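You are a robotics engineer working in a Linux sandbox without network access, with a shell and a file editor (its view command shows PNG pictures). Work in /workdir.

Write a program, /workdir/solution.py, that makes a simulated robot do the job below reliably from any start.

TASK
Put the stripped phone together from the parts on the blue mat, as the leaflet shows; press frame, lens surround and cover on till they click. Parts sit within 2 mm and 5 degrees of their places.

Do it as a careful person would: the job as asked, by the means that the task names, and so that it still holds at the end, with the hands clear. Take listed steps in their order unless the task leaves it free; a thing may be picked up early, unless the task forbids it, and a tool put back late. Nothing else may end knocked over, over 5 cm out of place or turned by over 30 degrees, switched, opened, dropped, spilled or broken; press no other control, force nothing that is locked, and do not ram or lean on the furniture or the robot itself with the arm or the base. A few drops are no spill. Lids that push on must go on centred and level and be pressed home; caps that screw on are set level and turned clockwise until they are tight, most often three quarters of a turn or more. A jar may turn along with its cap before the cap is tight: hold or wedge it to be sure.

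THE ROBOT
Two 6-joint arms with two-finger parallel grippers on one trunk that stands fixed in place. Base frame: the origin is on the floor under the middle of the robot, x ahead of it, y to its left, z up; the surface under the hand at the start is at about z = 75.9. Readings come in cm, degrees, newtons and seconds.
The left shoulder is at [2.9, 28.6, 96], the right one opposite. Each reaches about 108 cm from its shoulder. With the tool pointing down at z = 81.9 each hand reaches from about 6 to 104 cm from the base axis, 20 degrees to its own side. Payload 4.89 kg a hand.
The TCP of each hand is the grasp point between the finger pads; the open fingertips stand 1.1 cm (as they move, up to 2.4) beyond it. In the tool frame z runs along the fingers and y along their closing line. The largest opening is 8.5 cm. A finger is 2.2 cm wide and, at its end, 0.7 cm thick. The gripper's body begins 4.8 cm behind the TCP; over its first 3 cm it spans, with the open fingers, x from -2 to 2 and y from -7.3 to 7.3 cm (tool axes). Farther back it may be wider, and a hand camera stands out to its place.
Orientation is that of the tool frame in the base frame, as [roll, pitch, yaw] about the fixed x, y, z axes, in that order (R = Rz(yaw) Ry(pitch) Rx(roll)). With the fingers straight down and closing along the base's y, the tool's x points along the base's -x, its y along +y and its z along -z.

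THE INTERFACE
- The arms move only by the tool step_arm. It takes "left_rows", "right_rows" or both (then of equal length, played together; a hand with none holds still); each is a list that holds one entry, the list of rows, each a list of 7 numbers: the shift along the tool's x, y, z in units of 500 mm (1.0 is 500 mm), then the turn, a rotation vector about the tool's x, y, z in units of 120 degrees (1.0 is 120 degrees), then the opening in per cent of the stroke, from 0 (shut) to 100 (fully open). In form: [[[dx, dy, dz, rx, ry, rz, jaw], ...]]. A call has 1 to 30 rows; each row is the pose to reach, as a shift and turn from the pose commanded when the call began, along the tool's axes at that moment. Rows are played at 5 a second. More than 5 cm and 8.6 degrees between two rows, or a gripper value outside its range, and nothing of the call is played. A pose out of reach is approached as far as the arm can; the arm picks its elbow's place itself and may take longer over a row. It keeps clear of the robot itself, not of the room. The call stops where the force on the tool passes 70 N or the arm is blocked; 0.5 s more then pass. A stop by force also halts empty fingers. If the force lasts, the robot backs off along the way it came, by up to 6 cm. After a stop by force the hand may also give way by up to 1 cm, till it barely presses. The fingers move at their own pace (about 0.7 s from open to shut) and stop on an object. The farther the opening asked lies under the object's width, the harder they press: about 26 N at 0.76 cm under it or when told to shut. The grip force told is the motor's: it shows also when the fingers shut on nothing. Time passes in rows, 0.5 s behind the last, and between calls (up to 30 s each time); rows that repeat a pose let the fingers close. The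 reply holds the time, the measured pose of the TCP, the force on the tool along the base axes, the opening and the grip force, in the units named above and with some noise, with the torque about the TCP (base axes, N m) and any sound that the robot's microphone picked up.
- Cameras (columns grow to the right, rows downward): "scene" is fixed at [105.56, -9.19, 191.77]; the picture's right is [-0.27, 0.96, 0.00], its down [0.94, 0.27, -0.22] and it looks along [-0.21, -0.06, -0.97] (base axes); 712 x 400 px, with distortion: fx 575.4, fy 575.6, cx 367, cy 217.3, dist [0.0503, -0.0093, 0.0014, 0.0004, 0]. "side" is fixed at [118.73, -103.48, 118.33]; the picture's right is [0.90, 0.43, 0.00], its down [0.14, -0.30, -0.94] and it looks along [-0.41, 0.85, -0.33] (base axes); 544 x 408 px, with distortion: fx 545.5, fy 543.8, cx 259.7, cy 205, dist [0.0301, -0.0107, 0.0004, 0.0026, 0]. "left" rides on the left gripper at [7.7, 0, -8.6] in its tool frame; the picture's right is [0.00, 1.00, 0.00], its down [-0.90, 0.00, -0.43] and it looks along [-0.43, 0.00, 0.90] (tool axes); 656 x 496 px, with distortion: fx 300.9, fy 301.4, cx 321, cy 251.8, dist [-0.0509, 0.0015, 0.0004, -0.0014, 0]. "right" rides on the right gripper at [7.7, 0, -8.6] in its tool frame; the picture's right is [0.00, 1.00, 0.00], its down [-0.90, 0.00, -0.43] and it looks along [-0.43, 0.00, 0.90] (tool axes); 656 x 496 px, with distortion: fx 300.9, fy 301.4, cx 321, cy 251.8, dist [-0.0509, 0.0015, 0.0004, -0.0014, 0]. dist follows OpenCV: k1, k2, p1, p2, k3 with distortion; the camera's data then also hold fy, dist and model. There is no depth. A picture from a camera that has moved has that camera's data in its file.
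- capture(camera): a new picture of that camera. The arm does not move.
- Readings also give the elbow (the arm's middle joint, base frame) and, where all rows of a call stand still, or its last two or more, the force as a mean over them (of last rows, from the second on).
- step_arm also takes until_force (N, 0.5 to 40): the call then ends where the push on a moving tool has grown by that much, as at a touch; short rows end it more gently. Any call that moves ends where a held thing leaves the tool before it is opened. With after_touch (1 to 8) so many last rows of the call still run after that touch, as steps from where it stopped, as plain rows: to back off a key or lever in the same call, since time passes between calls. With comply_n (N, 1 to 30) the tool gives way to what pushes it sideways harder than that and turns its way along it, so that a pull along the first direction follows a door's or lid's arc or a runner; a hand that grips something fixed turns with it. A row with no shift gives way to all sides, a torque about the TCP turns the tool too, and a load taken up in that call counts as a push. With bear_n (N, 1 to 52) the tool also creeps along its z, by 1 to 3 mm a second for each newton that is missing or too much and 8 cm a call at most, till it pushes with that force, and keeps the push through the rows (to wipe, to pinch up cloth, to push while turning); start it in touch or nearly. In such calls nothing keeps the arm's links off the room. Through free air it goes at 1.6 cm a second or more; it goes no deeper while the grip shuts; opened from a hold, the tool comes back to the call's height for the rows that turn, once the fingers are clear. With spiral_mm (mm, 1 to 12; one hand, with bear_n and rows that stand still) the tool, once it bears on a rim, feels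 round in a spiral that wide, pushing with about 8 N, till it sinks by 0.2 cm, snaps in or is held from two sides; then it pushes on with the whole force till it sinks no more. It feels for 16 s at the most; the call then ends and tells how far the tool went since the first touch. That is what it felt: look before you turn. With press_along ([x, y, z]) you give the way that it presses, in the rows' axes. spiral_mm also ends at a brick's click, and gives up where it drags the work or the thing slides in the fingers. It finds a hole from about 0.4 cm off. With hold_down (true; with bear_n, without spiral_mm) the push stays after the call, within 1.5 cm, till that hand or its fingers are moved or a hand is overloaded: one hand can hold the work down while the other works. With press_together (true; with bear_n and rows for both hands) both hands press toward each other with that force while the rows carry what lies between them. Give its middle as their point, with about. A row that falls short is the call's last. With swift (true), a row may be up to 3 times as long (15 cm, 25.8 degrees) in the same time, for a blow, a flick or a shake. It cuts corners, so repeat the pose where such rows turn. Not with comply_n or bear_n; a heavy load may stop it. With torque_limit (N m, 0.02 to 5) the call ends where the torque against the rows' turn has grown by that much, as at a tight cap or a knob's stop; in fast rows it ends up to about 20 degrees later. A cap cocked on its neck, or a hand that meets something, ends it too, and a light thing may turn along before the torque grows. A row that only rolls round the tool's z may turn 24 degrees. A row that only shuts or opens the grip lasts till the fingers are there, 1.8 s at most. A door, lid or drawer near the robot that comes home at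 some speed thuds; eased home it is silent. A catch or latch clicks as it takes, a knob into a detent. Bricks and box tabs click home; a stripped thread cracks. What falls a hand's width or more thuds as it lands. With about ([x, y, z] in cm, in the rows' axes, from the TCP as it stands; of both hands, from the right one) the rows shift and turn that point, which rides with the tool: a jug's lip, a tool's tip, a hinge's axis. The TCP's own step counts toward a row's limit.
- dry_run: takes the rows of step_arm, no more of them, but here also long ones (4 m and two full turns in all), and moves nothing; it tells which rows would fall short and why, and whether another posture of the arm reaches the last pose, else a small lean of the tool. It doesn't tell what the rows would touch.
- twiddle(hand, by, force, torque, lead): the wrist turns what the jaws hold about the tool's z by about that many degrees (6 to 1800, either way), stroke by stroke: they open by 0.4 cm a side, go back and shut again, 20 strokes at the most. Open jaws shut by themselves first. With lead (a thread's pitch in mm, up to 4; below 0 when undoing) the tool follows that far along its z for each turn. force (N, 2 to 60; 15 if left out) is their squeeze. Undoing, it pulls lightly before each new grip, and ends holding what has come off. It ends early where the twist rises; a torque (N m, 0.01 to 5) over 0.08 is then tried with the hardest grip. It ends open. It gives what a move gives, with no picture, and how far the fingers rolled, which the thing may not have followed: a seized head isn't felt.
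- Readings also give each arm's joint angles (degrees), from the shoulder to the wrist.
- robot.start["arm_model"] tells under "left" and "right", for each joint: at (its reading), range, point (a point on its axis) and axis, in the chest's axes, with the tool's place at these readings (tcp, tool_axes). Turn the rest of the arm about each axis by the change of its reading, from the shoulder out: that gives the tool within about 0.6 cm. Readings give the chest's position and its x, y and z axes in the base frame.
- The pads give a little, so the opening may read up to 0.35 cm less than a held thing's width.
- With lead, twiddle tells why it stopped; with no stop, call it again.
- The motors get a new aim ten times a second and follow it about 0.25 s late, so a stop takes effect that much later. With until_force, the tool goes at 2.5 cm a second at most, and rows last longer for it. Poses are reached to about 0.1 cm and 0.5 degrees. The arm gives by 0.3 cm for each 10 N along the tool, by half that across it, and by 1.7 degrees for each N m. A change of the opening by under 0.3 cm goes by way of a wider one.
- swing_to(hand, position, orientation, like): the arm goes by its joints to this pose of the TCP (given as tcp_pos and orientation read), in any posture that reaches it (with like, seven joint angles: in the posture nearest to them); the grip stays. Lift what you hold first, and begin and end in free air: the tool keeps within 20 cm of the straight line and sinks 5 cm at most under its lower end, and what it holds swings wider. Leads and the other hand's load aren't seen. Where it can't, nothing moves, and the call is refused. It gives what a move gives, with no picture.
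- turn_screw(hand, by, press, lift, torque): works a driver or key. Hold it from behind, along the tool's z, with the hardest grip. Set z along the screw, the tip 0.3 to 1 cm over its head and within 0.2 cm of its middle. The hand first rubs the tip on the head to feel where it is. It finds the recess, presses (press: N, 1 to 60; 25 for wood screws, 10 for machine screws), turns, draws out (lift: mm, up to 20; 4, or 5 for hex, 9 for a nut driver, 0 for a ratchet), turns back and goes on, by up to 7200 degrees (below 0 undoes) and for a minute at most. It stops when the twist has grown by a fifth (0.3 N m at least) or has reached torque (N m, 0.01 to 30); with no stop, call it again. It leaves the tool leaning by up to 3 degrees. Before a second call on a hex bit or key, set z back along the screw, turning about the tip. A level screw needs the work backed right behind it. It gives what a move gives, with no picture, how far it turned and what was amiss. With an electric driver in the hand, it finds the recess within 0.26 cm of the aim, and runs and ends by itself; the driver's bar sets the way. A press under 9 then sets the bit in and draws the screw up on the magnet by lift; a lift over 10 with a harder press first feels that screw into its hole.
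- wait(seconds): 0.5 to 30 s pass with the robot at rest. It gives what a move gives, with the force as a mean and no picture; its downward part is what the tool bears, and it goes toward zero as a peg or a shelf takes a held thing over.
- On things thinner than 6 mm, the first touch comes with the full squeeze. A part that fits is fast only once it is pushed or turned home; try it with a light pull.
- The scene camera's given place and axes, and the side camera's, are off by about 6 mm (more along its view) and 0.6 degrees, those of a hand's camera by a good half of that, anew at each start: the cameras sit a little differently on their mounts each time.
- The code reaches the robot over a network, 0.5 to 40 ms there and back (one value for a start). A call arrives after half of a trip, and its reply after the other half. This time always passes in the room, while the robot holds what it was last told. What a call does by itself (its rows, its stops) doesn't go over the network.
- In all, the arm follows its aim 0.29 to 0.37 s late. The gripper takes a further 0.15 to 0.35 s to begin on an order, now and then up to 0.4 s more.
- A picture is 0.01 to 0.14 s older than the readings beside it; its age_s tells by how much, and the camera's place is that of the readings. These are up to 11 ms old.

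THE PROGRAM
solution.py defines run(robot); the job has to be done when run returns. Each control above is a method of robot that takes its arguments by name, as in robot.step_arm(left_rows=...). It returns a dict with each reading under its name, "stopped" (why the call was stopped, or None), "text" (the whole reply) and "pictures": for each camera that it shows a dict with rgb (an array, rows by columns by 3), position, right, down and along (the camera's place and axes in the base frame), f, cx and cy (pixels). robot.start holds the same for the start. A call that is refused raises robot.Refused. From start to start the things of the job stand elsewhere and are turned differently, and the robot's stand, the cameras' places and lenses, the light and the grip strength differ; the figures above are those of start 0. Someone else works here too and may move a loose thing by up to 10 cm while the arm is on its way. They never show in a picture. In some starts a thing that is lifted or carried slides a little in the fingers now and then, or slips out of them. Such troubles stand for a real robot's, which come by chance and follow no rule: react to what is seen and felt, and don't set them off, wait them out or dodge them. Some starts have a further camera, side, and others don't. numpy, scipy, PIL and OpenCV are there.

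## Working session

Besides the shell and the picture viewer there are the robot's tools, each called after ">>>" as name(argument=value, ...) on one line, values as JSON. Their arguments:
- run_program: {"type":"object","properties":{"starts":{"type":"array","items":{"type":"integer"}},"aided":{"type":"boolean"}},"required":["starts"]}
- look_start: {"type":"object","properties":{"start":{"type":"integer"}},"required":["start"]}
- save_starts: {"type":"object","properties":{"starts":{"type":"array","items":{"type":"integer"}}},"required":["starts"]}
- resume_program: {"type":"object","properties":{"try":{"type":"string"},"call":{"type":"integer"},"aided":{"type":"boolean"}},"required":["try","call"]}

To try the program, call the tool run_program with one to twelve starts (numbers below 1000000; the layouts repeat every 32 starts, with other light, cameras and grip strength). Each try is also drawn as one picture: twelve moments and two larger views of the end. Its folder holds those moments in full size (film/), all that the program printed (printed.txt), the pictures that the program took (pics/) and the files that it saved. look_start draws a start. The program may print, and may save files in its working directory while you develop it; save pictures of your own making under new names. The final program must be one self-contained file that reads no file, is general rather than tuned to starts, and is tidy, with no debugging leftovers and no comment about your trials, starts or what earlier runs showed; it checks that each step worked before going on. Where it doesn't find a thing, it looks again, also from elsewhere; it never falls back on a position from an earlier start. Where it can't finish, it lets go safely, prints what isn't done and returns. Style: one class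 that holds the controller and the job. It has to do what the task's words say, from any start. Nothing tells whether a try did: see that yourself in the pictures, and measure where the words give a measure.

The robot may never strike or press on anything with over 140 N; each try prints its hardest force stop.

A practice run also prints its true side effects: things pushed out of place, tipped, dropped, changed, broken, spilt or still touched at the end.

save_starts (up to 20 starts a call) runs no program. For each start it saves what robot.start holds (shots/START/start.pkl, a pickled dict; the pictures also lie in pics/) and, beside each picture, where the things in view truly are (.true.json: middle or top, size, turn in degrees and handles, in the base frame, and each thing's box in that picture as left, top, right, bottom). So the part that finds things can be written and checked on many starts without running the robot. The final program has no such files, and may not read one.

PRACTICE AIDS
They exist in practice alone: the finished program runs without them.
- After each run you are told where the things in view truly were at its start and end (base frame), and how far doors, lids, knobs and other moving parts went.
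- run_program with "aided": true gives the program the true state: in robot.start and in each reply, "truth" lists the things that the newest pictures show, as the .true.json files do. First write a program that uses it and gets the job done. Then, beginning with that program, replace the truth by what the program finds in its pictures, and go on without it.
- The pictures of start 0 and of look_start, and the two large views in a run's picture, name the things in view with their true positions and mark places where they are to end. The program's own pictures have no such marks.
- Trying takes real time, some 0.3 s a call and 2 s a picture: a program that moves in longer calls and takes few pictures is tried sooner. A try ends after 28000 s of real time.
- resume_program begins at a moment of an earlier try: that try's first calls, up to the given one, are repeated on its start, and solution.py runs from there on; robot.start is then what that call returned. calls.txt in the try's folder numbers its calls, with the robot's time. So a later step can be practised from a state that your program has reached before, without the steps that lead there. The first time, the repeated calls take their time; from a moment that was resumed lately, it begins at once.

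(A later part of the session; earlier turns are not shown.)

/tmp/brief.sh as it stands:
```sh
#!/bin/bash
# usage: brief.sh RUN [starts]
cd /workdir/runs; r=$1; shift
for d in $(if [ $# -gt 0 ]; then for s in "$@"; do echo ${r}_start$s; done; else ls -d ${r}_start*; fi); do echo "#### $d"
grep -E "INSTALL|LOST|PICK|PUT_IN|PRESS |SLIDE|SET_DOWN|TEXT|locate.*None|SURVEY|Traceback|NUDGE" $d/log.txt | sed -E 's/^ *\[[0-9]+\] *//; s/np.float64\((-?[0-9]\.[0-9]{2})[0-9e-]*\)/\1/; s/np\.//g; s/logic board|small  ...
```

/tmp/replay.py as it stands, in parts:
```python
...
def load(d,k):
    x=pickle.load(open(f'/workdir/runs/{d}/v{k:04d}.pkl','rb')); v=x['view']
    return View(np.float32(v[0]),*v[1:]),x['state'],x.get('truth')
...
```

>>> run_program(starts=[25,2,14,19,3,54,48,60,62,36,38,40], aided=true)

```text
start 25: the program ran to its end; ended at 1091 s after 598 calls; force stops 0; side effects: none; picture: runs/021_start25/film.png
truly, at the start (base frame, cm): logic board middle [90.6, -9.0, 77.5], turned -90.0 degrees; large camera middle [91.3, -16.8, 77.5], turned -90.0 degrees; small camera middle [91.3, -21.8, 77.5], turned -90.0 degrees; socket board middle [85.3, -16.8, 77.5], turned -90.0 degrees; phone loudspeaker middle [85.3, -22.3, 77.5], turned -90.0 degrees; vibration motor middle [78.3, -22.3, 77.5], turned -90.0 degrees; phone battery middle [80.3, -8.5, 77.5], turned -90.0 degrees; inner frame middle [82.8, 16.8, 77.6], turned -90.0 degrees; lens surround middle [78.3, -16.8, 77.5], turned -90.0 degrees; teal phone cover middle [84.6, 28.3, 77.4], turned -90.0 degrees; phone rebuild leaflet middle [75.8, -52.2, 89.2], turned -100.0 degrees; phone chassis middle [82.8, 4.0, 78.2], turned -90.0 degrees; blue repair mat middle [82.8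, 4.0, 77.1], turned -90.0 degrees
truly, at the end (base frame, cm): logic board middle [88.5, 4.0, 78.3], turned -90.0 degrees; large camera middle [89.4, 6.1, 78.4], turned -90.0 degrees; socket board middle [76.2, 3.6, 78.3], turned -90.0 degrees; phone loudspeaker middle [76.2, 6.3, 78.3], turned -90.0 degrees; vibration motor middle [76.7, 1.3, 78.3], turned -90.0 degrees; phone battery middle [81.9, 4.0, 78.3], turned -90.0 degrees; inner frame middle [82.8, 4.0, 78.4], turned -90.0 degrees; lens surround middle [88.5, 6.0, 78.8], turned -91.0 degrees; teal phone cover middle [82.8, 4.0, 78.8], turned -90.0 degrees; phone chassis middle [82.8, 4.0, 78.2], turned -90.0 degrees; blue repair mat middle [82.8, 4.0, 77.1], turned -90.0 degrees; phone rebuild leaflet middle [75.8, -52.2, 89.2], turned -100.0 degrees; screw tray middle [102.5, 20.0, 76.6], turned -86.0 degrees; solder reel middle [107.2, 10.0, 77.1], turned -90.0 degrees; jar lid middle [102.0, 37.5, 82.1], turned -90.0 degrees
truly, parts that move: glue remover switch slides from 0 (shut) to 6 (open) mm: 0 at the start, 0 to 0 on the way, 0 at the end; screwdriver swivel turns from 0 (shut) to 360 (open) degrees: 0 at the start, 0 to 0 on the way, 0 at the end; glue remover rod turns from 0 (shut) to 360 (open) degrees: 0 at the start, 0 to 0 on the way, 0 at the end
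The phone is put together.
calls 598 clock 1090.6 catches 3 real 1974s

start 2: the program ran to its end; ended at 1018 s after 563 calls; force stops 0; side effects: none; picture: runs/021_start2/film.png
truly, at the start (base frame, cm): logic board middle [85.6, -9.0, 77.5], turned -90.0 degrees; large camera middle [86.3, -16.8, 77.5], turned -90.0 degrees; small camera middle [86.3, -21.8, 77.5], turned -90.0 degrees; socket board middle [80.3, -16.8, 77.5], turned -90.0 degrees; phone loudspeaker middle [80.3, -22.3, 77.5], turned -90.0 degrees; vibration motor middle [73.3, -22.3, 77.5], turned -90.0 degrees; phone battery middle [75.3, -8.5, 77.5], turned -90.0 degrees; inner frame middle [77.8, 16.8, 77.6], turned -90.0 degrees; lens surround middle [73.3, -16.8, 77.5], turned -90.0 degrees; teal phone cover middle [79.6, 28.3, 77.4], turned -90.0 degrees; phone rebuild leaflet middle [71.2, -54.1, 89.2], turned -99.0 degrees; phone chassis middle [77.8, 4.0, 78.2], turned -90.0 degrees; blue repair mat middle [77.8, 4.0, 77.1], turned -90.0 degrees; electric glue remover middle [93.3, -32.2, 77.2], turned -38.0 degrees
truly, at the end (base frame, cm): logic board middle [83.5, 3.9, 78.3], turned -90.0 degrees; large camera middle [84.3, 5.9, 78.4], turned -90.0 degrees; small camera middle [82.6, 5.9, 78.4], turned -90.0 degrees; socket board middle [71.2, 3.6, 78.3], turned -90.0 degrees; phone loudspeaker middle [71.2, 6.3, 78.3], turned -90.0 degrees; vibration motor middle [71.7, 1.2, 78.3], turned -90.0 degrees; phone battery middle [76.9, 4.0, 78.3], turned -90.0 degrees; inner frame middle [77.8, 3.9, 78.4], turned -90.0 degrees; lens surround middle [83.5, 6.0, 78.8], turned -90.0 degrees; teal phone cover middle [77.8, 3.9, 78.8], turned -90.0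 degrees; phone chassis middle [77.8, 3.9, 78.2], turned -90.0 degrees; blue repair mat middle [77.8, 4.0, 77.1], turned -90.0 degrees; phone rebuild leaflet middle [71.2, -54.1, 89.2], turned -99.0 degrees; screw tray middle [97.5, 20.0, 76.6], turned -86.0 degrees; solder reel middle [102.2, 10.0, 77.1], turned -90.0 degrees; jar lid middle [97.0, 37.5, 82.1], turned -90.0 degrees
truly, parts that move: glue remover switch slides from 0 (shut) to 6 (open) mm: 0 at the start, 0 to 0 on the way, 0 at the end; screwdriver swivel turns from 0 (shut) to 360 (open) degrees: 0 at the start, 0 to 0 on the way, 0 at the end; glue remover rod turns from 0 (shut) to 360 (open) degrees: 0 at the start, 0 to 0 on the way, 0 at the end
The phone is put together.
calls 563 clock 1017.6 catches 3 real 1977s

start 14: the program ran to its end; ended at 994 s after 531 calls; force stops 0; side effects: none; picture: runs/021_start14/film.png
truly, at the start (base frame, cm): logic board middle [90.6, 1.0, 77.5], turned -90.0 degrees; large camera middle [91.3, -6.8, 77.5], turned -90.0 degrees; small camera middle [91.3, -11.8, 77.5], turned -90.0 degrees; socket board middle [85.3, -6.8, 77.5], turned -90.0 degrees; phone loudspeaker middle [85.3, -12.3, 77.5], turned -90.0 degrees; vibration motor middle [78.3, -12.3, 77.5], turned -90.0 degrees; phone battery middle [80.3, 1.5, 77.5], turned -90.0 degrees; inner frame middle [82.8, 26.8, 77.6], turned -90.0 degrees; lens surround middle [78.3, -6.8, 77.5], turned -90.0 degrees; teal phone cover middle [84.6, 38.3, 77.4], turned -90.0 degrees; phone rebuild leaflet middle [75.6, -45.4, 89.2], turned -103.0 degrees; phone chassis middle [82.8, 14.0, 78.2], turned -90.0 degrees; blue repair mat middle [82.8, 14.0, 77.1], turned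 -90.0 degrees
truly, at the end (base frame, cm): logic board middle [88.5, 13.9, 78.3], turned -90.0 degrees; large camera middle [89.4, 15.9, 78.4], turned -90.0 degrees; socket board middle [76.2, 13.6, 78.3], turned -90.0 degrees; phone loudspeaker middle [76.2, 16.3, 78.3], turned -90.0 degrees; vibration motor middle [76.7, 11.2, 78.3], turned -91.0 degrees; phone battery middle [81.9, 14.0, 78.3], turned -90.0 degrees; inner frame middle [82.8, 14.0, 78.4], turned -90.0 degrees; lens surround middle [88.5, 16.0, 78.8], turned -89.0 degrees; teal phone cover middle [82.8, 14.0, 78.8], turned -90.0 degrees; phone chassis middle [82.8, 14.0, 78.2], turned -90.0 degrees; blue repair mat middle [82.8, 14.0, 77.1], turned -90.0 degrees; phone rebuild leaflet middle [75.6, -45.4, 89.2], turned -103.0 degrees; screw tray middle [102.5, 30.0, 76.6], turned -86.0 degrees; solder reel middle [107.2, 20.0, 77.1], turned -90.0 degrees; jar lid middle [102.0, 47.5, 82.1], turned -90.0 degrees
truly, parts that move: glue remover switch slides from 0 (shut) to 6 (open) mm: 0 at the start, 0 to 0 on the way, 0 at the end; screwdriver swivel turns from 0 (shut) to 360 (open) degrees: 0 at the start, 0 to 0 on the way, 0 at the end; glue remover rod turns from 0 (shut) to 360 (open) degrees: 0 at the start, 0 to 0 on the way, 0 at the end
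The phone is put together.
calls 531 clock 994.4 catches 3 real 1951s

start 19: the program ran to its end; ended at 724 s after 413 calls; force stops 0; side effects: none; picture: runs/021_start19/film.png
truly, at the start (base frame, cm): logic board middle [80.6, 6.0, 77.5], turned -90.0 degrees; large camera middle [81.3, -1.8, 77.5], turned -90.0 degrees; small camera middle [81.3, -6.8, 77.5], turned -90.0 degrees; socket board middle [75.3, -1.8, 77.5], turned -90.0 degrees; phone loudspeaker middle [75.3, -7.3, 77.5], turned -90.0 degrees; vibration motor middle [68.3, -7.3, 77.5], turned -90.0 degrees; phone battery middle [70.3, 6.5, 77.5], turned -90.0 degrees; inner frame middle [72.8, 31.8, 77.6], turned -90.0 degrees; lens surround middle [68.3, -1.8, 77.5], turned -90.0 degrees; teal phone cover middle [74.6, 43.3, 77.4], turned -90.0 degrees; phone rebuild leaflet middle [65.8, -35.7, 89.2], turned -103.0 degrees; phone chassis middle [72.8, 19.0, 78.2], turned -90.0 degrees; blue repair mat middle [72.8, 19.0, 77.1], turned -90.0 degrees
truly, at the end (base frame, cm): logic board middle [78.5, 18.9, 78.3], turned -90.0 degrees; socket board middle [66.3, 18.5, 78.3], turned -90.0 degrees; phone loudspeaker middle [66.2, 21.2, 78.3], turned -90.0 degrees; phone battery middle [72.0, 18.9, 78.3], turned -90.0 degrees; inner frame middle [72.8, 18.9, 78.4], turned -90.0 degrees; lens surround middle [78.6, 21.0, 78.8], turned -90.0 degrees; teal phone cover middle [72.8, 18.9, 78.8], turned -90.0 degrees; phone chassis middle [72.8, 18.9, 78.2], turned -90.0 degrees; phone rebuild leaflet middle [65.8, -35.7, 89.2], turned -103.0 degrees; blue repair mat middle [72.8, 19.0, 77.1], turned -90.0 degrees; screw tray middle [92.5, 35.0, 76.6], turned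 -86.0 degrees; solder reel middle [97.2, 25.0, 77.1], turned -90.0 degrees; jar lid middle [92.0, 52.5, 82.1], turned -90.0 degrees
truly, parts that move: glue remover switch slides from 0 (shut) to 6 (open) mm: 0 at the start, 0 to 0 on the way, 0 at the end; screwdriver swivel turns from 0 (shut) to 360 (open) degrees: 0 at the start, 0 to 0 on the way, 0 at the end; glue remover rod turns from 0 (shut) to 360 (open) degrees: 0 at the start, 0 to 0 on the way, 0 at the end
The phone is put together.
calls 413 clock 724.1 catches 3 real 1461s

start 3: the program ran to its end; ended at 733 s after 419 calls; force stops 0; side effects: none; picture: runs/021_start3/film.png
truly, at the start (base frame, cm): logic board middle [80.6, -4.0, 77.5], turned -90.0 degrees; large camera middle [81.3, -11.8, 77.5], turned -90.0 degrees; small camera middle [81.3, -16.8, 77.5], turned -90.0 degrees; socket board middle [75.3, -11.8, 77.5], turned -90.0 degrees; phone loudspeaker middle [75.3, -17.3, 77.5], turned -90.0 degrees; vibration motor middle [68.3, -17.3, 77.5], turned -90.0 degrees; phone battery middle [70.3, -3.5, 77.5], turned -90.0 degrees; inner frame middle [72.8, 21.8, 77.6], turned -90.0 degrees; lens surround middle [68.3, -11.8, 77.5], turned -90.0 degrees; teal phone cover middle [74.6, 33.3, 77.4], turned -90.0 degrees; phone rebuild leaflet middle [64.7, -46.8, 89.2], turned -103.0 degrees; phone chassis middle [72.8, 9.0, 78.2], turned -90.0 degrees; glue remover switch middle [87.8, -26.7, 78.7], slid to 0.0 (shut 0.0, open 0.6); blue repair mat middle [72.8, 9.0, 77.1], turned -90.0 degrees; electric glue remover middle [88.3, -27.2, 77.2], turned -38.0 degrees; opened phone middle [91.1, -40.2, 76.6], turned -9.0 degrees
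truly, at the end (base frame, cm): logic board middle [78.6, 9.0, 78.3], turned -90.0 degrees; large camera middle [79.4, 10.9, 78.4], turned -90.0 degrees; small camera middle [77.7, 10.9, 78.4], turned -90.0 degrees; socket board middle [66.3, 8.7, 78.3], turned -90.0 degrees; phone loudspeaker middle [66.3, 11.4, 78.3], turned -90.0 degrees; vibration motor middle [66.8, 6.3, 78.3], turned -90.0 degrees; phone battery middle [72.0, 9.0, 78.3], turned -90.0 degrees; inner frame middle [72.8, 9.0, 78.4], turned -90.0 degrees; lens surround middle [78.6, 11.0, 78.8], turned -90.0 degrees; teal phone cover middle [72.8, 9.0, 78.8], turned -90.0 degrees; phone chassis middle [72.8, 9.0, 78.2], turned -90.0 degrees; phone rebuild leaflet middle [64.7, -46.8, 89.2], turned -103.0 degrees; blue repair mat middle [72.8, 9.0, 77.1], turned -90.0 degrees; electric glue remover middle [88.3, -27.2, 77.2], turned -38.0 degrees; opened phone middle [91.1, -40.2, 76.6], turned -9.0 degrees; glue remover rod middle [94.4, -31.9, 77.3], turned to 0.0 degrees (shut 0.0, open 360.0)
truly, parts that move: glue remover switch slides from 0 (shut) to 6 (open) mm: 0 at the start, 0 to 0 on the way, 0 at the end; screwdriver swivel turns from 0 (shut) to 360 (open) degrees: 0 at the start, 0 to 0 on the way, 0 at the end; glue remover rod turns from 0 (shut) to 360 (open) degrees: 0 at the start, 0 to 0 on the way, 0 at the end
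The phone is put together.
calls 419 clock 732.8 catches 3 real 1472s

start 54: the program ran to its end; ended at 1031 s after 555 calls; force stops 0; side effects: none; picture: runs/021_start54/film.png
truly, at the start (base frame, cm): logic board middle [90.6, -4.0, 77.5], turned -90.0 degrees; large camera middle [91.3, -11.8, 77.5], turned -90.0 degrees; small camera middle [91.3, -16.8, 77.5], turned -90.0 degrees; socket board middle [85.3, -11.8, 77.5], turned -90.0 degrees; phone loudspeaker middle [85.3, -17.3, 77.5], turned -90.0 degrees; vibration motor middle [78.3, -17.3, 77.5], turned -90.0 degrees; phone battery middle [80.3, -3.5, 77.5], turned -90.0 degrees; inner frame middle [82.8, 21.8, 77.6], turned -90.0 degrees; lens surround middle [78.3, -11.8, 77.5], turned -90.0 degrees; teal phone cover middle [84.6, 33.3, 77.4], turned -90.0 degrees; phone rebuild leaflet middle [74.6, -48.8, 89.2], turned -105.0 degrees; phone chassis middle [82.8, 9.0, 78.2], turned -90.0 degrees; blue repair mat middle [82.8, 9.0, 77.1], turned -90.0 degrees
truly, at the end (base frame, cm): logic board middle [88.5, 9.0, 78.3], turned -90.0 degrees; large camera middle [89.4, 10.9, 78.4], turned -90.0 degrees; small camera middle [87.6, 11.0, 78.4], turned -90.0 degrees; socket board middle [76.2, 8.6, 78.3], turned -90.0 degrees; phone loudspeaker middle [76.2, 11.4, 78.3], turned -90.0 degrees; vibration motor middle [76.7, 6.3, 78.3], turned -90.0 degrees; phone battery middle [81.9, 9.0, 78.3], turned -90.0 degrees; inner frame middle [82.8, 9.0, 78.4], turned -90.0 degrees; lens surround middle [88.6, 11.0, 78.8], turned -90.0 degrees; teal phone cover middle [82.8, 9.0, 78.8], turned -90.0 degrees; phone chassis middle [82.8, 9.0, 78.2], turned -90.0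 degrees; blue repair mat middle [82.8, 9.0, 77.1], turned -90.0 degrees; phone rebuild leaflet middle [74.6, -48.8, 89.2], turned -105.0 degrees; screw tray middle [102.5, 25.0, 76.6], turned -86.0 degrees; solder reel middle [107.2, 15.0, 77.1], turned -90.0 degrees; jar lid middle [102.0, 42.5, 82.1], turned -90.0 degrees
truly, parts that move: glue remover switch slides from 0 (shut) to 6 (open) mm: 0 at the start, 0 to 0 on the way, 0 at the end; screwdriver swivel turns from 0 (shut) to 360 (open) degrees: 0 at the start, 0 to 0 on the way, 0 at the end; glue remover rod turns from 0 (shut) to 360 (open) degrees: 0 at the start, 0 to 0 on the way, 0 at the end
The phone is put together.
calls 555 clock 1031.3 catches 3 real 1940s

start 48: the program ran to its end; ended at 1091 s after 588 calls; force stops 0; side effects: none; picture: runs/021_start48/film.png
truly, at the start (base frame, cm): logic board middle [90.6, 1.0, 77.5], turned -90.0 degrees; large camera middle [91.3, -6.8, 77.5], turned -90.0 degrees; small camera middle [91.3, -11.8, 77.5], turned -90.0 degrees; socket board middle [85.3, -6.8, 77.5], turned -90.0 degrees; phone loudspeaker middle [85.3, -12.3, 77.5], turned -90.0 degrees; vibration motor middle [78.3, -12.3, 77.5], turned -90.0 degrees; phone battery middle [80.3, 1.5, 77.5], turned -90.0 degrees; inner frame middle [82.8, 26.8, 77.6], turned -90.0 degrees; lens surround middle [78.3, -6.8, 77.5], turned -90.0 degrees; teal phone cover middle [84.6, 38.3, 77.4], turned -90.0 degrees; phone chassis middle [82.8, 14.0, 78.2], turned -90.0 degrees; blue repair mat middle [82.8, 14.0, 77.1], turned -90.0 degrees; phone rebuild leaflet middle [75.1, -46.2, 89.2], turned -101.0 degrees
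truly, at the end (base frame, cm): logic board middle [88.6, 14.0, 78.3], turned -90.0 degrees; socket board middle [76.2, 13.5, 78.3], turned -90.0 degrees; phone loudspeaker middle [76.2, 16.3, 78.3], turned -90.0 degrees; phone battery middle [81.9, 13.9, 78.3], turned -90.0 degrees; inner frame middle [82.8, 13.9, 78.4], turned -90.0 degrees; lens surround middle [88.6, 15.9, 78.8], turned -90.0 degrees; teal phone cover middle [82.8, 13.9, 78.8], turned -90.0 degrees; phone chassis middle [82.8, 13.9, 78.2], turned -90.0 degrees; blue repair mat middle [82.8, 14.0, 77.1], turned -90.0 degrees; screw tray middle [102.5, 30.0, 76.6], turned -86.0 degrees; solder reel middle [107.2, 20.0, 77.1], turned -90.0 degrees; phone rebuild leaflet middle [75.1, -46.2, 89.2], turned -101.0 degrees; jar lid middle [102.0, 47.5, 82.1], turned -90.0 degrees
truly, parts that move: glue remover switch slides from 0 (shut) to 6 (open) mm: 0 at the start, 0 to 0 on the way, 0 at the end; screwdriver swivel turns from 0 (shut) to 360 (open) degrees: 0 at the start, 0 to 0 on the way, 0 at the end; glue remover rod turns from 0 (shut) to 360 (open) degrees: 0 at the start, 0 to 0 on the way, 0 at the end
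The phone is put together.
calls 588 clock 1090.6 catches 3 real 2167s

start 60: the program ran to its end; ended at 958 s after 507 calls; force stops 0; side effects: none; picture: runs/021_start60/film.png
truly, at the start (base frame, cm): logic board middle [90.6, 1.0, 77.5], turned -90.0 degrees; large camera middle [91.3, -6.8, 77.5], turned -90.0 degrees; small camera middle [91.3, -11.8, 77.5], turned -90.0 degrees; socket board middle [85.3, -6.8, 77.5], turned -90.0 degrees; phone loudspeaker middle [85.3, -12.3, 77.5], turned -90.0 degrees; vibration motor middle [78.3, -12.3, 77.5], turned -90.0 degrees; phone battery middle [80.3, 1.5, 77.5], turned -90.0 degrees; inner frame middle [82.8, 26.8, 77.6], turned -90.0 degrees; lens surround middle [78.3, -6.8, 77.5], turned -90.0 degrees; teal phone cover middle [84.6, 38.3, 77.4], turned -90.0 degrees; phone rebuild leaflet middle [74.6, -43.3, 89.2], turned -103.0 degrees; phone chassis middle [82.8, 14.0, 78.2], turned -90.0 degrees
truly, at the end (base frame, cm): logic board middle [88.5, 14.0, 78.3], turned -90.0 degrees; large camera middle [89.4, 15.9, 78.4], turned -91.0 degrees; socket board middle [76.2, 13.5, 78.3], turned -90.0 degrees; phone loudspeaker middle [76.2, 16.2, 78.3], turned -90.0 degrees; vibration motor middle [76.7, 11.2, 78.3], turned -90.0 degrees; phone battery middle [81.9, 13.9, 78.3], turned -90.0 degrees; inner frame middle [82.8, 13.9, 78.4], turned -90.0 degrees; lens surround middle [88.5, 15.9, 78.8], turned -90.0 degrees; teal phone cover middle [82.8, 13.9, 78.8], turned -90.0 degrees; phone chassis middle [82.8, 13.9, 78.2], turned -90.0 degrees; phone rebuild leaflet middle [74.6, -43.3, 89.2], turned -103.0 degrees; blue repair mat middle [82.8, 14.0, 77.1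], turned -90.0 degrees; screw tray middle [102.5, 30.0, 76.6], turned -86.0 degrees; solder reel middle [107.2, 20.0, 77.1], turned -90.0 degrees; jar lid middle [102.0, 47.5, 82.1], turned -90.0 degrees
truly, parts that move: glue remover switch slides from 0 (shut) to 6 (open) mm: 0 at the start, 0 to 0 on the way, 0 at the end; screwdriver swivel turns from 0 (shut) to 360 (open) degrees: 0 at the start, 0 to 0 on the way, 0 at the end; glue remover rod turns from 0 (shut) to 360 (open) degrees: 0 at the start, 0 to 0 on the way, 0 at the end
The phone is put together.
calls 507 clock 957.8 catches 3 real 1834s

start 62: the program ran to its end; ended at 1199 s after 646 calls; force stops 0; side effects: none; picture: runs/021_start62/film.png
truly, at the start (base frame, cm): logic board middle [90.6, 1.0, 77.5], turned -90.0 degrees; large camera middle [91.3, -6.8, 77.5], turned -90.0 degrees; small camera middle [91.3, -11.8, 77.5], turned -90.0 degrees; socket board middle [85.3, -6.8, 77.5], turned -90.0 degrees; phone loudspeaker middle [85.3, -12.3, 77.5], turned -90.0 degrees; vibration motor middle [78.3, -12.3, 77.5], turned -90.0 degrees; phone battery middle [80.3, 1.5, 77.5], turned -90.0 degrees; inner frame middle [82.8, 26.8, 77.6], turned -90.0 degrees; lens surround middle [78.3, -6.8, 77.5], turned -90.0 degrees; teal phone cover middle [84.6, 38.3, 77.4], turned -90.0 degrees; phone chassis middle [82.8, 14.0, 78.2], turned -90.0 degrees; blue repair mat middle [82.8, 14.0, 77.1], turned -90.0 degrees; phone rebuild leaflet middle [75.3, -41.0, 89.2], turned -105.0 degrees
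truly, at the end (base frame, cm): logic board middle [88.5, 14.0, 78.3], turned -90.0 degrees; large camera middle [89.4, 16.0, 78.4], turned -90.0 degrees; socket board middle [76.2, 13.5, 78.3], turned -90.0 degrees; phone loudspeaker middle [76.2, 16.3, 78.3], turned -90.0 degrees; vibration motor middle [76.7, 11.3, 78.3], turned -90.0 degrees; phone battery middle [82.0, 14.0, 78.3], turned -90.0 degrees; inner frame middle [82.8, 14.0, 78.4], turned -90.0 degrees; lens surround middle [88.5, 16.0, 78.8], turned -90.0 degrees; teal phone cover middle [82.8, 14.0, 78.8], turned -90.0 degrees; phone chassis middle [82.8, 14.0, 78.2], turned -90.0 degrees; blue repair mat middle [82.8, 14.0, 77.1], turned -90.0 degrees; phone rebuild leaflet middle [75.3, -41.0, 89.2], turned -105.0 degrees; screw tray middle [102.5, 30.0, 76.6], turned -86.0 degrees; solder reel middle [107.2, 20.0, 77.1], turned -90.0 degrees; jar lid middle [102.0, 47.5, 82.1], turned -90.0 degrees
truly, parts that move: glue remover switch slides from 0 (shut) to 6 (open) mm: 0 at the start, 0 to 0 on the way, 0 at the end; screwdriver swivel turns from 0 (shut) to 360 (open) degrees: 0 at the start, 0 to 0 on the way, 0 at the end; glue remover rod turns from 0 (shut) to 360 (open) degrees: 0 at the start, 0 to 0 on the way, 0 at the end
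The phone is put together.
calls 646 clock 1199.3 catches 3 real 2290s

start 36: the program ran to its end; ended at 943 s after 515 calls; force stops 0; side effects: none; picture: runs/021_start36/film.png
truly, at the start (base frame, cm): logic board middle [80.6, -4.0, 77.5], turned -90.0 degrees; large camera middle [81.3, -11.8, 77.5], turned -90.0 degrees; small camera middle [81.3, -16.8, 77.5], turned -90.0 degrees; socket board middle [75.3, -11.8, 77.5], turned -90.0 degrees; phone loudspeaker middle [75.3, -17.3, 77.5], turned -90.0 degrees; vibration motor middle [68.3, -17.3, 77.5], turned -90.0 degrees; phone battery middle [70.3, -3.5, 77.5], turned -90.0 degrees; inner frame middle [72.8, 21.8, 77.6], turned -90.0 degrees; lens surround middle [68.3, -11.8, 77.5], turned -90.0 degrees; teal phone cover middle [74.6, 33.3, 77.4], turned -90.0 degrees; phone rebuild leaflet middle [65.0, -49.6, 89.2], turned -104.0 degrees; electric glue remover middle [88.3, -27.2, 77.2], turned -38.0 degrees; opened phone middle [91.1, -40.2, 76.6], turned -9.0 degrees; phone chassis middle [72.8, 9.0, 78.2], turned -90.0 degrees; glue remover rod middle [94.4, -31.9, 77.3], turned to 0.0 degrees (shut 0.0, open 360.0); screwdriver swivel middle [94.2, -28.1, 76.8], turned to 0.0 degrees (shut 0.0, open 360.0)
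truly, at the end (base frame, cm): logic board middle [78.6, 9.0, 78.3], turned -90.0 degrees; large camera middle [79.4, 10.9, 78.4], turned -90.0 degrees; socket board middle [66.2, 8.5, 78.3], turned -90.0 degrees; phone loudspeaker middle [66.2, 11.2, 78.3], turned -90.0 degrees; vibration motor middle [66.8, 6.2, 78.3], turned -90.0 degrees; phone battery middle [72.0, 8.9, 78.3], turned -90.0 degrees; inner frame middle [72.8, 8.9, 78.4], turned -90.0 degrees; lens surround middle [78.6, 10.9, 78.8], turned -90.0 degrees; teal phone cover middle [72.8, 8.9, 78.8], turned -90.0 degrees; phone chassis middle [72.8, 8.9, 78.2], turned -90.0 degrees; phone rebuild leaflet middle [65.0, -49.6, 89.2], turned -104.0 degrees; blue repair mat middle [72.8, 9.0, 77.1], turned -90.0 degrees; electric glue remover middle [88.3, -27.2, 77.2], turned -38.0 degrees; opened phone middle [91.1, -40.2, 76.6], turned -9.0 degrees; glue remover rod middle [94.4, -31.9, 77.3], turned to 0.0 degrees (shut 0.0, open 360.0); screw tray middle [92.5, 25.0, 76.6], turned -86.0 degrees
truly, parts that move: glue remover rod turns from 0 (shut) to 360 (open) degrees: 0 at the start, 0 to 0 on the way, 0 at the end; screwdriver swivel turns from 0 (shut) to 360 (open) degrees: 0 at the start, 0 to 0 on the way, 0 at the end; glue remover switch slides from 0 (shut) to 6 (open) mm: 0 at the start, 0 to 0 on the way, 0 at the end
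The phone is put together.
calls 515 clock 942.6 catches 3 real 1866s

start 38: the program ran to its end; ended at 1014 s after 531 calls; force stops 0; side effects: none; picture: runs/021_start38/film.png
truly, at the start (base frame, cm): logic board middle [85.6, 6.0, 77.5], turned -90.0 degrees; large camera middle [86.3, -1.8, 77.5], turned -90.0 degrees; small camera middle [86.3, -6.8, 77.5], turned -90.0 degrees; socket board middle [80.3, -1.8, 77.5], turned -90.0 degrees; phone loudspeaker middle [80.3, -7.3, 77.5], turned -90.0 degrees; vibration motor middle [73.3, -7.3, 77.5], turned -90.0 degrees; phone battery middle [75.3, 6.5, 77.5], turned -90.0 degrees; inner frame middle [77.8, 31.8, 77.6], turned -90.0 degrees; lens surround middle [73.3, -1.8, 77.5], turned -90.0 degrees; teal phone cover middle [79.6, 43.3, 77.4], turned -90.0 degrees; phone rebuild leaflet middle [69.2, -36.1, 89.2], turned -104.0 degrees; glue remover switch middle [92.8, -16.7, 78.7], slid to 0.0 (shut 0.0, open 0.6); phone chassis middle [77.8, 19.0, 78.2], turned -90.0 degrees; electric glue remover middle [93.3, -17.2, 77.2], turned -38.0 degrees; blue repair mat middle [77.8, 19.0, 77.1], turned -90.0 degrees; opened phone middle [96.1, -30.2, 76.6], turned -9.0 degrees
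truly, at the end (base frame, cm): logic board middle [83.6, 19.0, 78.3], turned -90.0 degrees; large camera middle [84.5, 21.0, 78.4], turned -91.0 degrees; small camera middle [82.7, 21.0, 78.4], turned -90.0 degrees; socket board middle [71.3, 18.7, 78.3], turned -90.0 degrees; phone loudspeaker middle [71.3, 21.3, 78.3], turned -90.0 degrees; vibration motor middle [71.8, 16.3, 78.3], turned -90.0 degrees; phone battery middle [76.2, 11.4, 77.1], turned -90.0 degrees; inner frame middle [77.8, 31.8, 77.6], turned -90.0 degrees; lens surround middle [73.3, -1.8, 77.5], turned -90.0 degrees; teal phone cover middle [79.6, 43.3, 77.4], turned -90.0 degrees; phone rebuild leaflet middle [69.2, -36.1, 89.2], turned -104.0 degrees; phone chassis middle [77.9, 19.0, 78.2], turned -90.0 degrees; blue repair mat middle [77.8, 19.0, 77.1], turned -90.0 degrees; screw tray middle [97.5, 35.0, 76.6], turned -86.0 degrees; glue remover switch middle [92.8, -16.7, 78.7], slid to 0.0 (shut 0.0, open 0.6); electric glue remover middle [93.3, -17.2, 77.2], turned -38.0 degrees
truly, parts that move: glue remover switch slides from 0 (shut) to 6 (open) mm: 0 at the start, 0 to 0 on the way, 0 at the end; screwdriver swivel turns from 0 (shut) to 360 (open) degrees: 0 at the start, 0 to 0 on the way, 0 at the end; glue remover rod turns from 0 (shut) to 360 (open) degrees: 0 at the start, 0 to 0 on the way, 0 at the end
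Not in place: battery, inner frame, lens surround, cover.
calls 531 clock 1013.8 catches 0 real 1923s

start 40: the program ran to its end; ended at 884 s after 490 calls; force stops 0; side effects: none; picture: runs/021_start40/film.png
truly, at the start (base frame, cm): logic board middle [85.6, -4.0, 77.5], turned -90.0 degrees; large camera middle [86.3, -11.8, 77.5], turned -90.0 degrees; small camera middle [86.3, -16.8, 77.5], turned -90.0 degrees; socket board middle [80.3, -11.8, 77.5], turned -90.0 degrees; phone loudspeaker middle [80.3, -17.3, 77.5], turned -90.0 degrees; vibration motor middle [73.3, -17.3, 77.5], turned -90.0 degrees; phone battery middle [75.3, -3.5, 77.5], turned -90.0 degrees; inner frame middle [77.8, 21.8, 77.6], turned -90.0 degrees; lens surround middle [73.3, -11.8, 77.5], turned -90.0 degrees; teal phone cover middle [79.6, 33.3, 77.4], turned -90.0 degrees; phone chassis middle [77.8, 9.0, 78.2], turned -90.0 degrees; phone rebuild leaflet middle [70.9, -49.8, 89.2], turned -102.0 degrees; blue repair mat middle [77.8, 9.0, 77.1], turned -90.0 degrees
truly, at the end (base frame, cm): logic board middle [83.6, 9.0, 78.3], turned -90.0 degrees; large camera middle [84.4, 10.9, 78.4], turned -90.0 degrees; small camera middle [82.7, 11.0, 78.4], turned -90.0 degrees; socket board middle [71.2, 8.5, 78.3], turned -90.0 degrees; phone loudspeaker middle [71.2, 11.3, 78.3], turned -90.0 degrees; vibration motor middle [71.8, 6.2, 78.3], turned -90.0 degrees; phone battery middle [77.0, 9.0, 78.3], turned -90.0 degrees; inner frame middle [77.8, 8.9, 78.4], turned -90.0 degrees; lens surround middle [83.6, 10.9, 78.8], turned -90.0 degrees; teal phone cover middle [77.8, 8.9, 78.8], turned -90.0 degrees; phone chassis middle [77.8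, 8.9, 78.2], turned -90.0 degrees; blue repair mat middle [77.8, 9.0, 77.1], turned -90.0 degrees; phone rebuild leaflet middle [70.9, -49.8, 89.2], turned -102.0 degrees; screw tray middle [97.5, 25.0, 76.6], turned -86.0 degrees; solder reel middle [102.2, 15.0, 77.1], turned -90.0 degrees; jar lid middle [97.0, 42.5, 82.1], turned -90.0 degrees
truly, parts that move: glue remover switch slides from 0 (shut) to 6 (open) mm: 0 at the start, 0 to 0 on the way, 0 at the end; screwdriver swivel turns from 0 (shut) to 360 (open) degrees: 0 at the start, 0 to 0 on the way, 0 at the end; glue remover rod turns from 0 (shut) to 360 (open) degrees: 0 at the start, 0 to 0 on the way, 0 at the end
The phone is put together.
calls 490 clock 884.4 catches 3 real 1755s
```

```bash
sed -i 's/s\/TEXT None heard: \/\/;/s\/TEXT None heard: \/\/; s\/TEXT stopped in row.*held thing left.*\/<left>\/; \/hardest press of base.*stops so far: [0-9]+$\/d;/' /tmp/brief.sh; /tmp/brief.sh 021 | sed 's/#### 021_start/#/' | grep -v '^$' | paste - -
cat > /tmp/fin.py <<'EOF'
import sys,glob,pickle,numpy as np
# last true pose of every part, against the chassis, from the saved views of aided runs
SEAT={'logic board':(5.745,0),'small camera':(4.875,2),'large camera':(6.625,2),'socket board':(-6.6,-0.375),'vibration motor':(-6.05,-2.69),'phone loudspeaker':(-6.6,2.32),'phone battery':(-0.85,0)}
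for d in sorted(glob.glob(f'/workdir/runs/{sys.argv[1]}_start*')):
    last={}
    for f in sorted(glob.glob(d+'/v*.pkl'))[-14:]:
        t=pickle.load(open(f,'rb'))['truth']; th=t['things'] if isinstance(t,dict) else t
        cur={x['name']:x for x in th}
        if 'phone chassis' in cur: c=cur['phone chassis']['centre']
        for n in SEAT:
            if n in cur and 'phone chassis' in cur: x=cur[n]; last[n]=(np.hypot(x['centre'][0]-c[0]-SEAT[n][0],x['centre'][1]-c[1]-SEAT[n][1]),x['centre'][2],x['yaw']+90,x['tilt'])
    print(d.split('_')[-1].ljust(9),' | '.join(f'{last[n][0]:.2f} {last[n][1]} {last[n][2]:.0f} {last[n][3]}' if n in last else '?' for n in SEAT))
EOF
python3 /tmp/fin.py 021
```

```text
#14	survey |48: P i D P I -0.04 |196: P i D P I -0.04 |302: P i D P I -0.03 |409: P i D P I -0.05 |558: P I -0.03 |618: P i D P I -0.00 |719: P I 0.14! S 0.11! S -0.05 |821: P snap I -0.06 |876: P I snap -0.01 |935: P I snap -0.05 
#19	survey |50: P I 0.00 |141: P I -6.45 |208: P I -0.00 |266: P I -0.01 |332: P I -0.00 |393: P I 0.03 |466: P I 0.01 |524: P snap I -0.01 |582: P I snap 0.03 |649: P I snap 0.00 
#2	survey |50: P i D P I 0.01 |203: P i D P I -0.00 |311: P i D P I 0.00 |412: P i D P I -0.01 |529: P i D P I 0.00 |639: P i D P I 0.01 |752: P I 0.01 |826: P I snap -0.01 |901: P I snap 0.06 |961: P I snap 0.00 
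#25	survey |54: P i D P I -0.03 |198: P i D P I -0.02 |297: P i D P I -0.02 |396: P i D P I -0.02 |519: P i D P I -0.01 |643: P i D P I -0.00 |776: P I -0.00 |840: P I snap -0.05 |902: P i D P I snap -0.03 |1019: P I snap -0.01 
#3	survey |48: P I 0.00 |133: P i D P I -0.02 |242: P i D P I -0.00 |335: P I -0.01 |392: P I -0.00 |442: P I 0.00 |499: P I -0.01 |552: P snap I -0.01 |618: P I snap -0.01 |678: P I snap -0.00 
#36	survey |53: P I -0.02 |138: P i D P I 2.47 |249: P i D P I -0.01 |351: P <left> LOST(-6.377,-0.703) i P I -0.02 |467: P I -0.00 |522: P I 0.00 |574: P I 0.17! S 0.18! S 0.00 0.01 0.00 0.00 0.01 0.03 0.00 0.01 |743: P I snap -0.02 |813: P I snap 0.01 |872: P I snap 0.00 
#38	survey |46: P I 0.00 |124: P i D P I 0.31! S 0.03 |243: P I 0.03 |305: P I 0.02 |382: P I 0.03 |447: P I 0.01 |507: P <left> LOST(-1.44,-5.64) i <left> LOST(-1.624,-7.454) p-FAIL p-FAIL LOST(-1.549,-7.625) p-FAIL survey p-FAIL LOST(-1.635,-7.608) p-FAIL p-FAIL survey p-FAIL p-FAIL p-FAIL survey p-FAIL p-FAIL 
#40	survey |50: P I -0.01 |140: P i D P I -0.03 |249: P i D P I -0.00 |358: P I -0.01 |433: P I 0.00 |488: P i D P I 0.00 |606: P I -0.00 |672: P I snap -0.02 |734: P snap pop snap pop snap I -0.01 |802: P I snap 0.02 
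#48	survey |51: P i D P I -0.00 |199: P i D P I -0.03 |319: P i D P I 0.00 |414: P i D P I 0.00 |556: P I -0.00 |621: P i D P I 0.21! S -0.00 |749: P I 0.17! S 0.17! S -0.01 |871: P snap I -0.01 |934: P I snap -0.02 |1013: P I snap -0.00 
#54	survey |47: P i D P I 0.00 |192: P i D P I 0.00 |306: P i D P I 0.02 |425: P i D P I 0.00 |548: P i D P I 0.00 |673: P i D P I 0.03 |783: P I 0.03 |841: P snap I 0.01 |899: P I snap 0.02 |964: P I snap 0.02 
#60	survey |49: P i D P I 0.00 |180: P i D P I -0.00 |294: P i D P I -0.00 |392: P i D P I -0.00 |522: P I 0.00 |576: P i D P I 0.01 |679: P I 0.00 |742: P I snap -0.01 |797: P i D P I snap -0.00 |895: P snap I -0.02 
#62	survey |55: P i D P <left> LOST(-3.13,-6.166) i P I -0.00 |236: P i D P I 0.25! S -0.01 |376: P i D P I -0.01 |506: P i D P I -0.01 |651: P I -0.03 |735: P i D P I -0.02 |854: P I -0.01 |917: P snap I -0.02 |992: P i D P I snap -0.02 |1103: P I snap -0.00 
start14   0.11 78.3 0 0 | 0.08 78.4 0 0 | 0.10 78.4 0 0 | 0.03 78.3 0 0 | 0.12 78.3 -1 0 | 0.02 78.3 0 0 | 0.05 78.3 0 0
start19   0.11 78.3 0 0 | 0.13 78.4 0 0 | 0.10 78.4 0 0 | 0.10 78.3 0 0 | 0.12 78.3 0 0 | 0.02 78.3 0 0 | 0.11 78.3 0 0
start2    0.11 78.3 0 0 | 0.13 78.4 0 0 | 0.10 78.4 0 0 | 0.02 78.3 0 0 | 0.12 78.3 0 0 | 0.02 78.3 0 0 | 0.05 78.3 0 0
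start25   0.04 78.3 0 0 | 0.08 78.4 0 0 | 0.10 78.4 0 0 | 0.02 78.3 0 0 | 0.05 78.3 0 0 | 0.10 78.3 0 0 | 0.05 78.3 0 0
start3    0.05 78.3 0 0 | 0.03 78.4 0 0 | 0.10 78.4 0 0 | 0.12 78.3 0 0 | 0.05 78.3 0 0 | 0.13 78.3 0 0 | 0.05 78.3 0 0
start36   0.05 78.3 0 0 | 0.03 78.4 0 0 | 0.02 78.4 0 0 | 0.03 78.3 0 0 | 0.05 78.3 0 0 | 0.02 78.3 0 0 | 0.05 78.3 0 0
start38   0.05 78.3 0 0 | 0.08 78.4 0 0 | 0.03 78.4 -1 0 | 0.07 78.3 0 0 | 0.05 78.3 0 0 | 0.02 78.3 0 0 | 7.65 77.1 0 8
start40   0.04 78.3 0 0 | 0.08 78.4 0 0 | 0.02 78.4 0 0 | 0.03 78.3 0 0 | 0.05 78.3 0 0 | 0.02 78.3 0 0 | 0.05 78.3 0 0
start48   0.05 78.3 1 0 | 0.13 78.4 1 0 | 0.10 78.4 1 0 | 0.03 78.3 0 0 | 0.12 78.3 1 0 | 0.02 78.3 1 0 | 0.05 78.3 0 0
start54   0.04 78.3 0 0 | 0.08 78.4 0 0 | 0.10 78.4 0 0 | 0.10 78.3 0 0 | 0.05 78.3 0 0 | 0.08 78.3 0 0 | 0.05 78.3 0 0
start60   0.11 78.3 0 0 | 0.08 78.4 0 0 | 0.02 78.4 -1 0 | 0.07 78.3 0 0 | 0.05 78.3 0 0 | 0.02 78.3 0 0 | 0.05 78.3 0 0
start62   0.04 78.3 0 0 | 0.03 78.4 0 0 | 0.02 78.4 0 0 | 0.03 78.3 0 0 | 0.05 78.3 0 0 | 0.02 78.3 0 0 | 0.05 78.3 0 0
```

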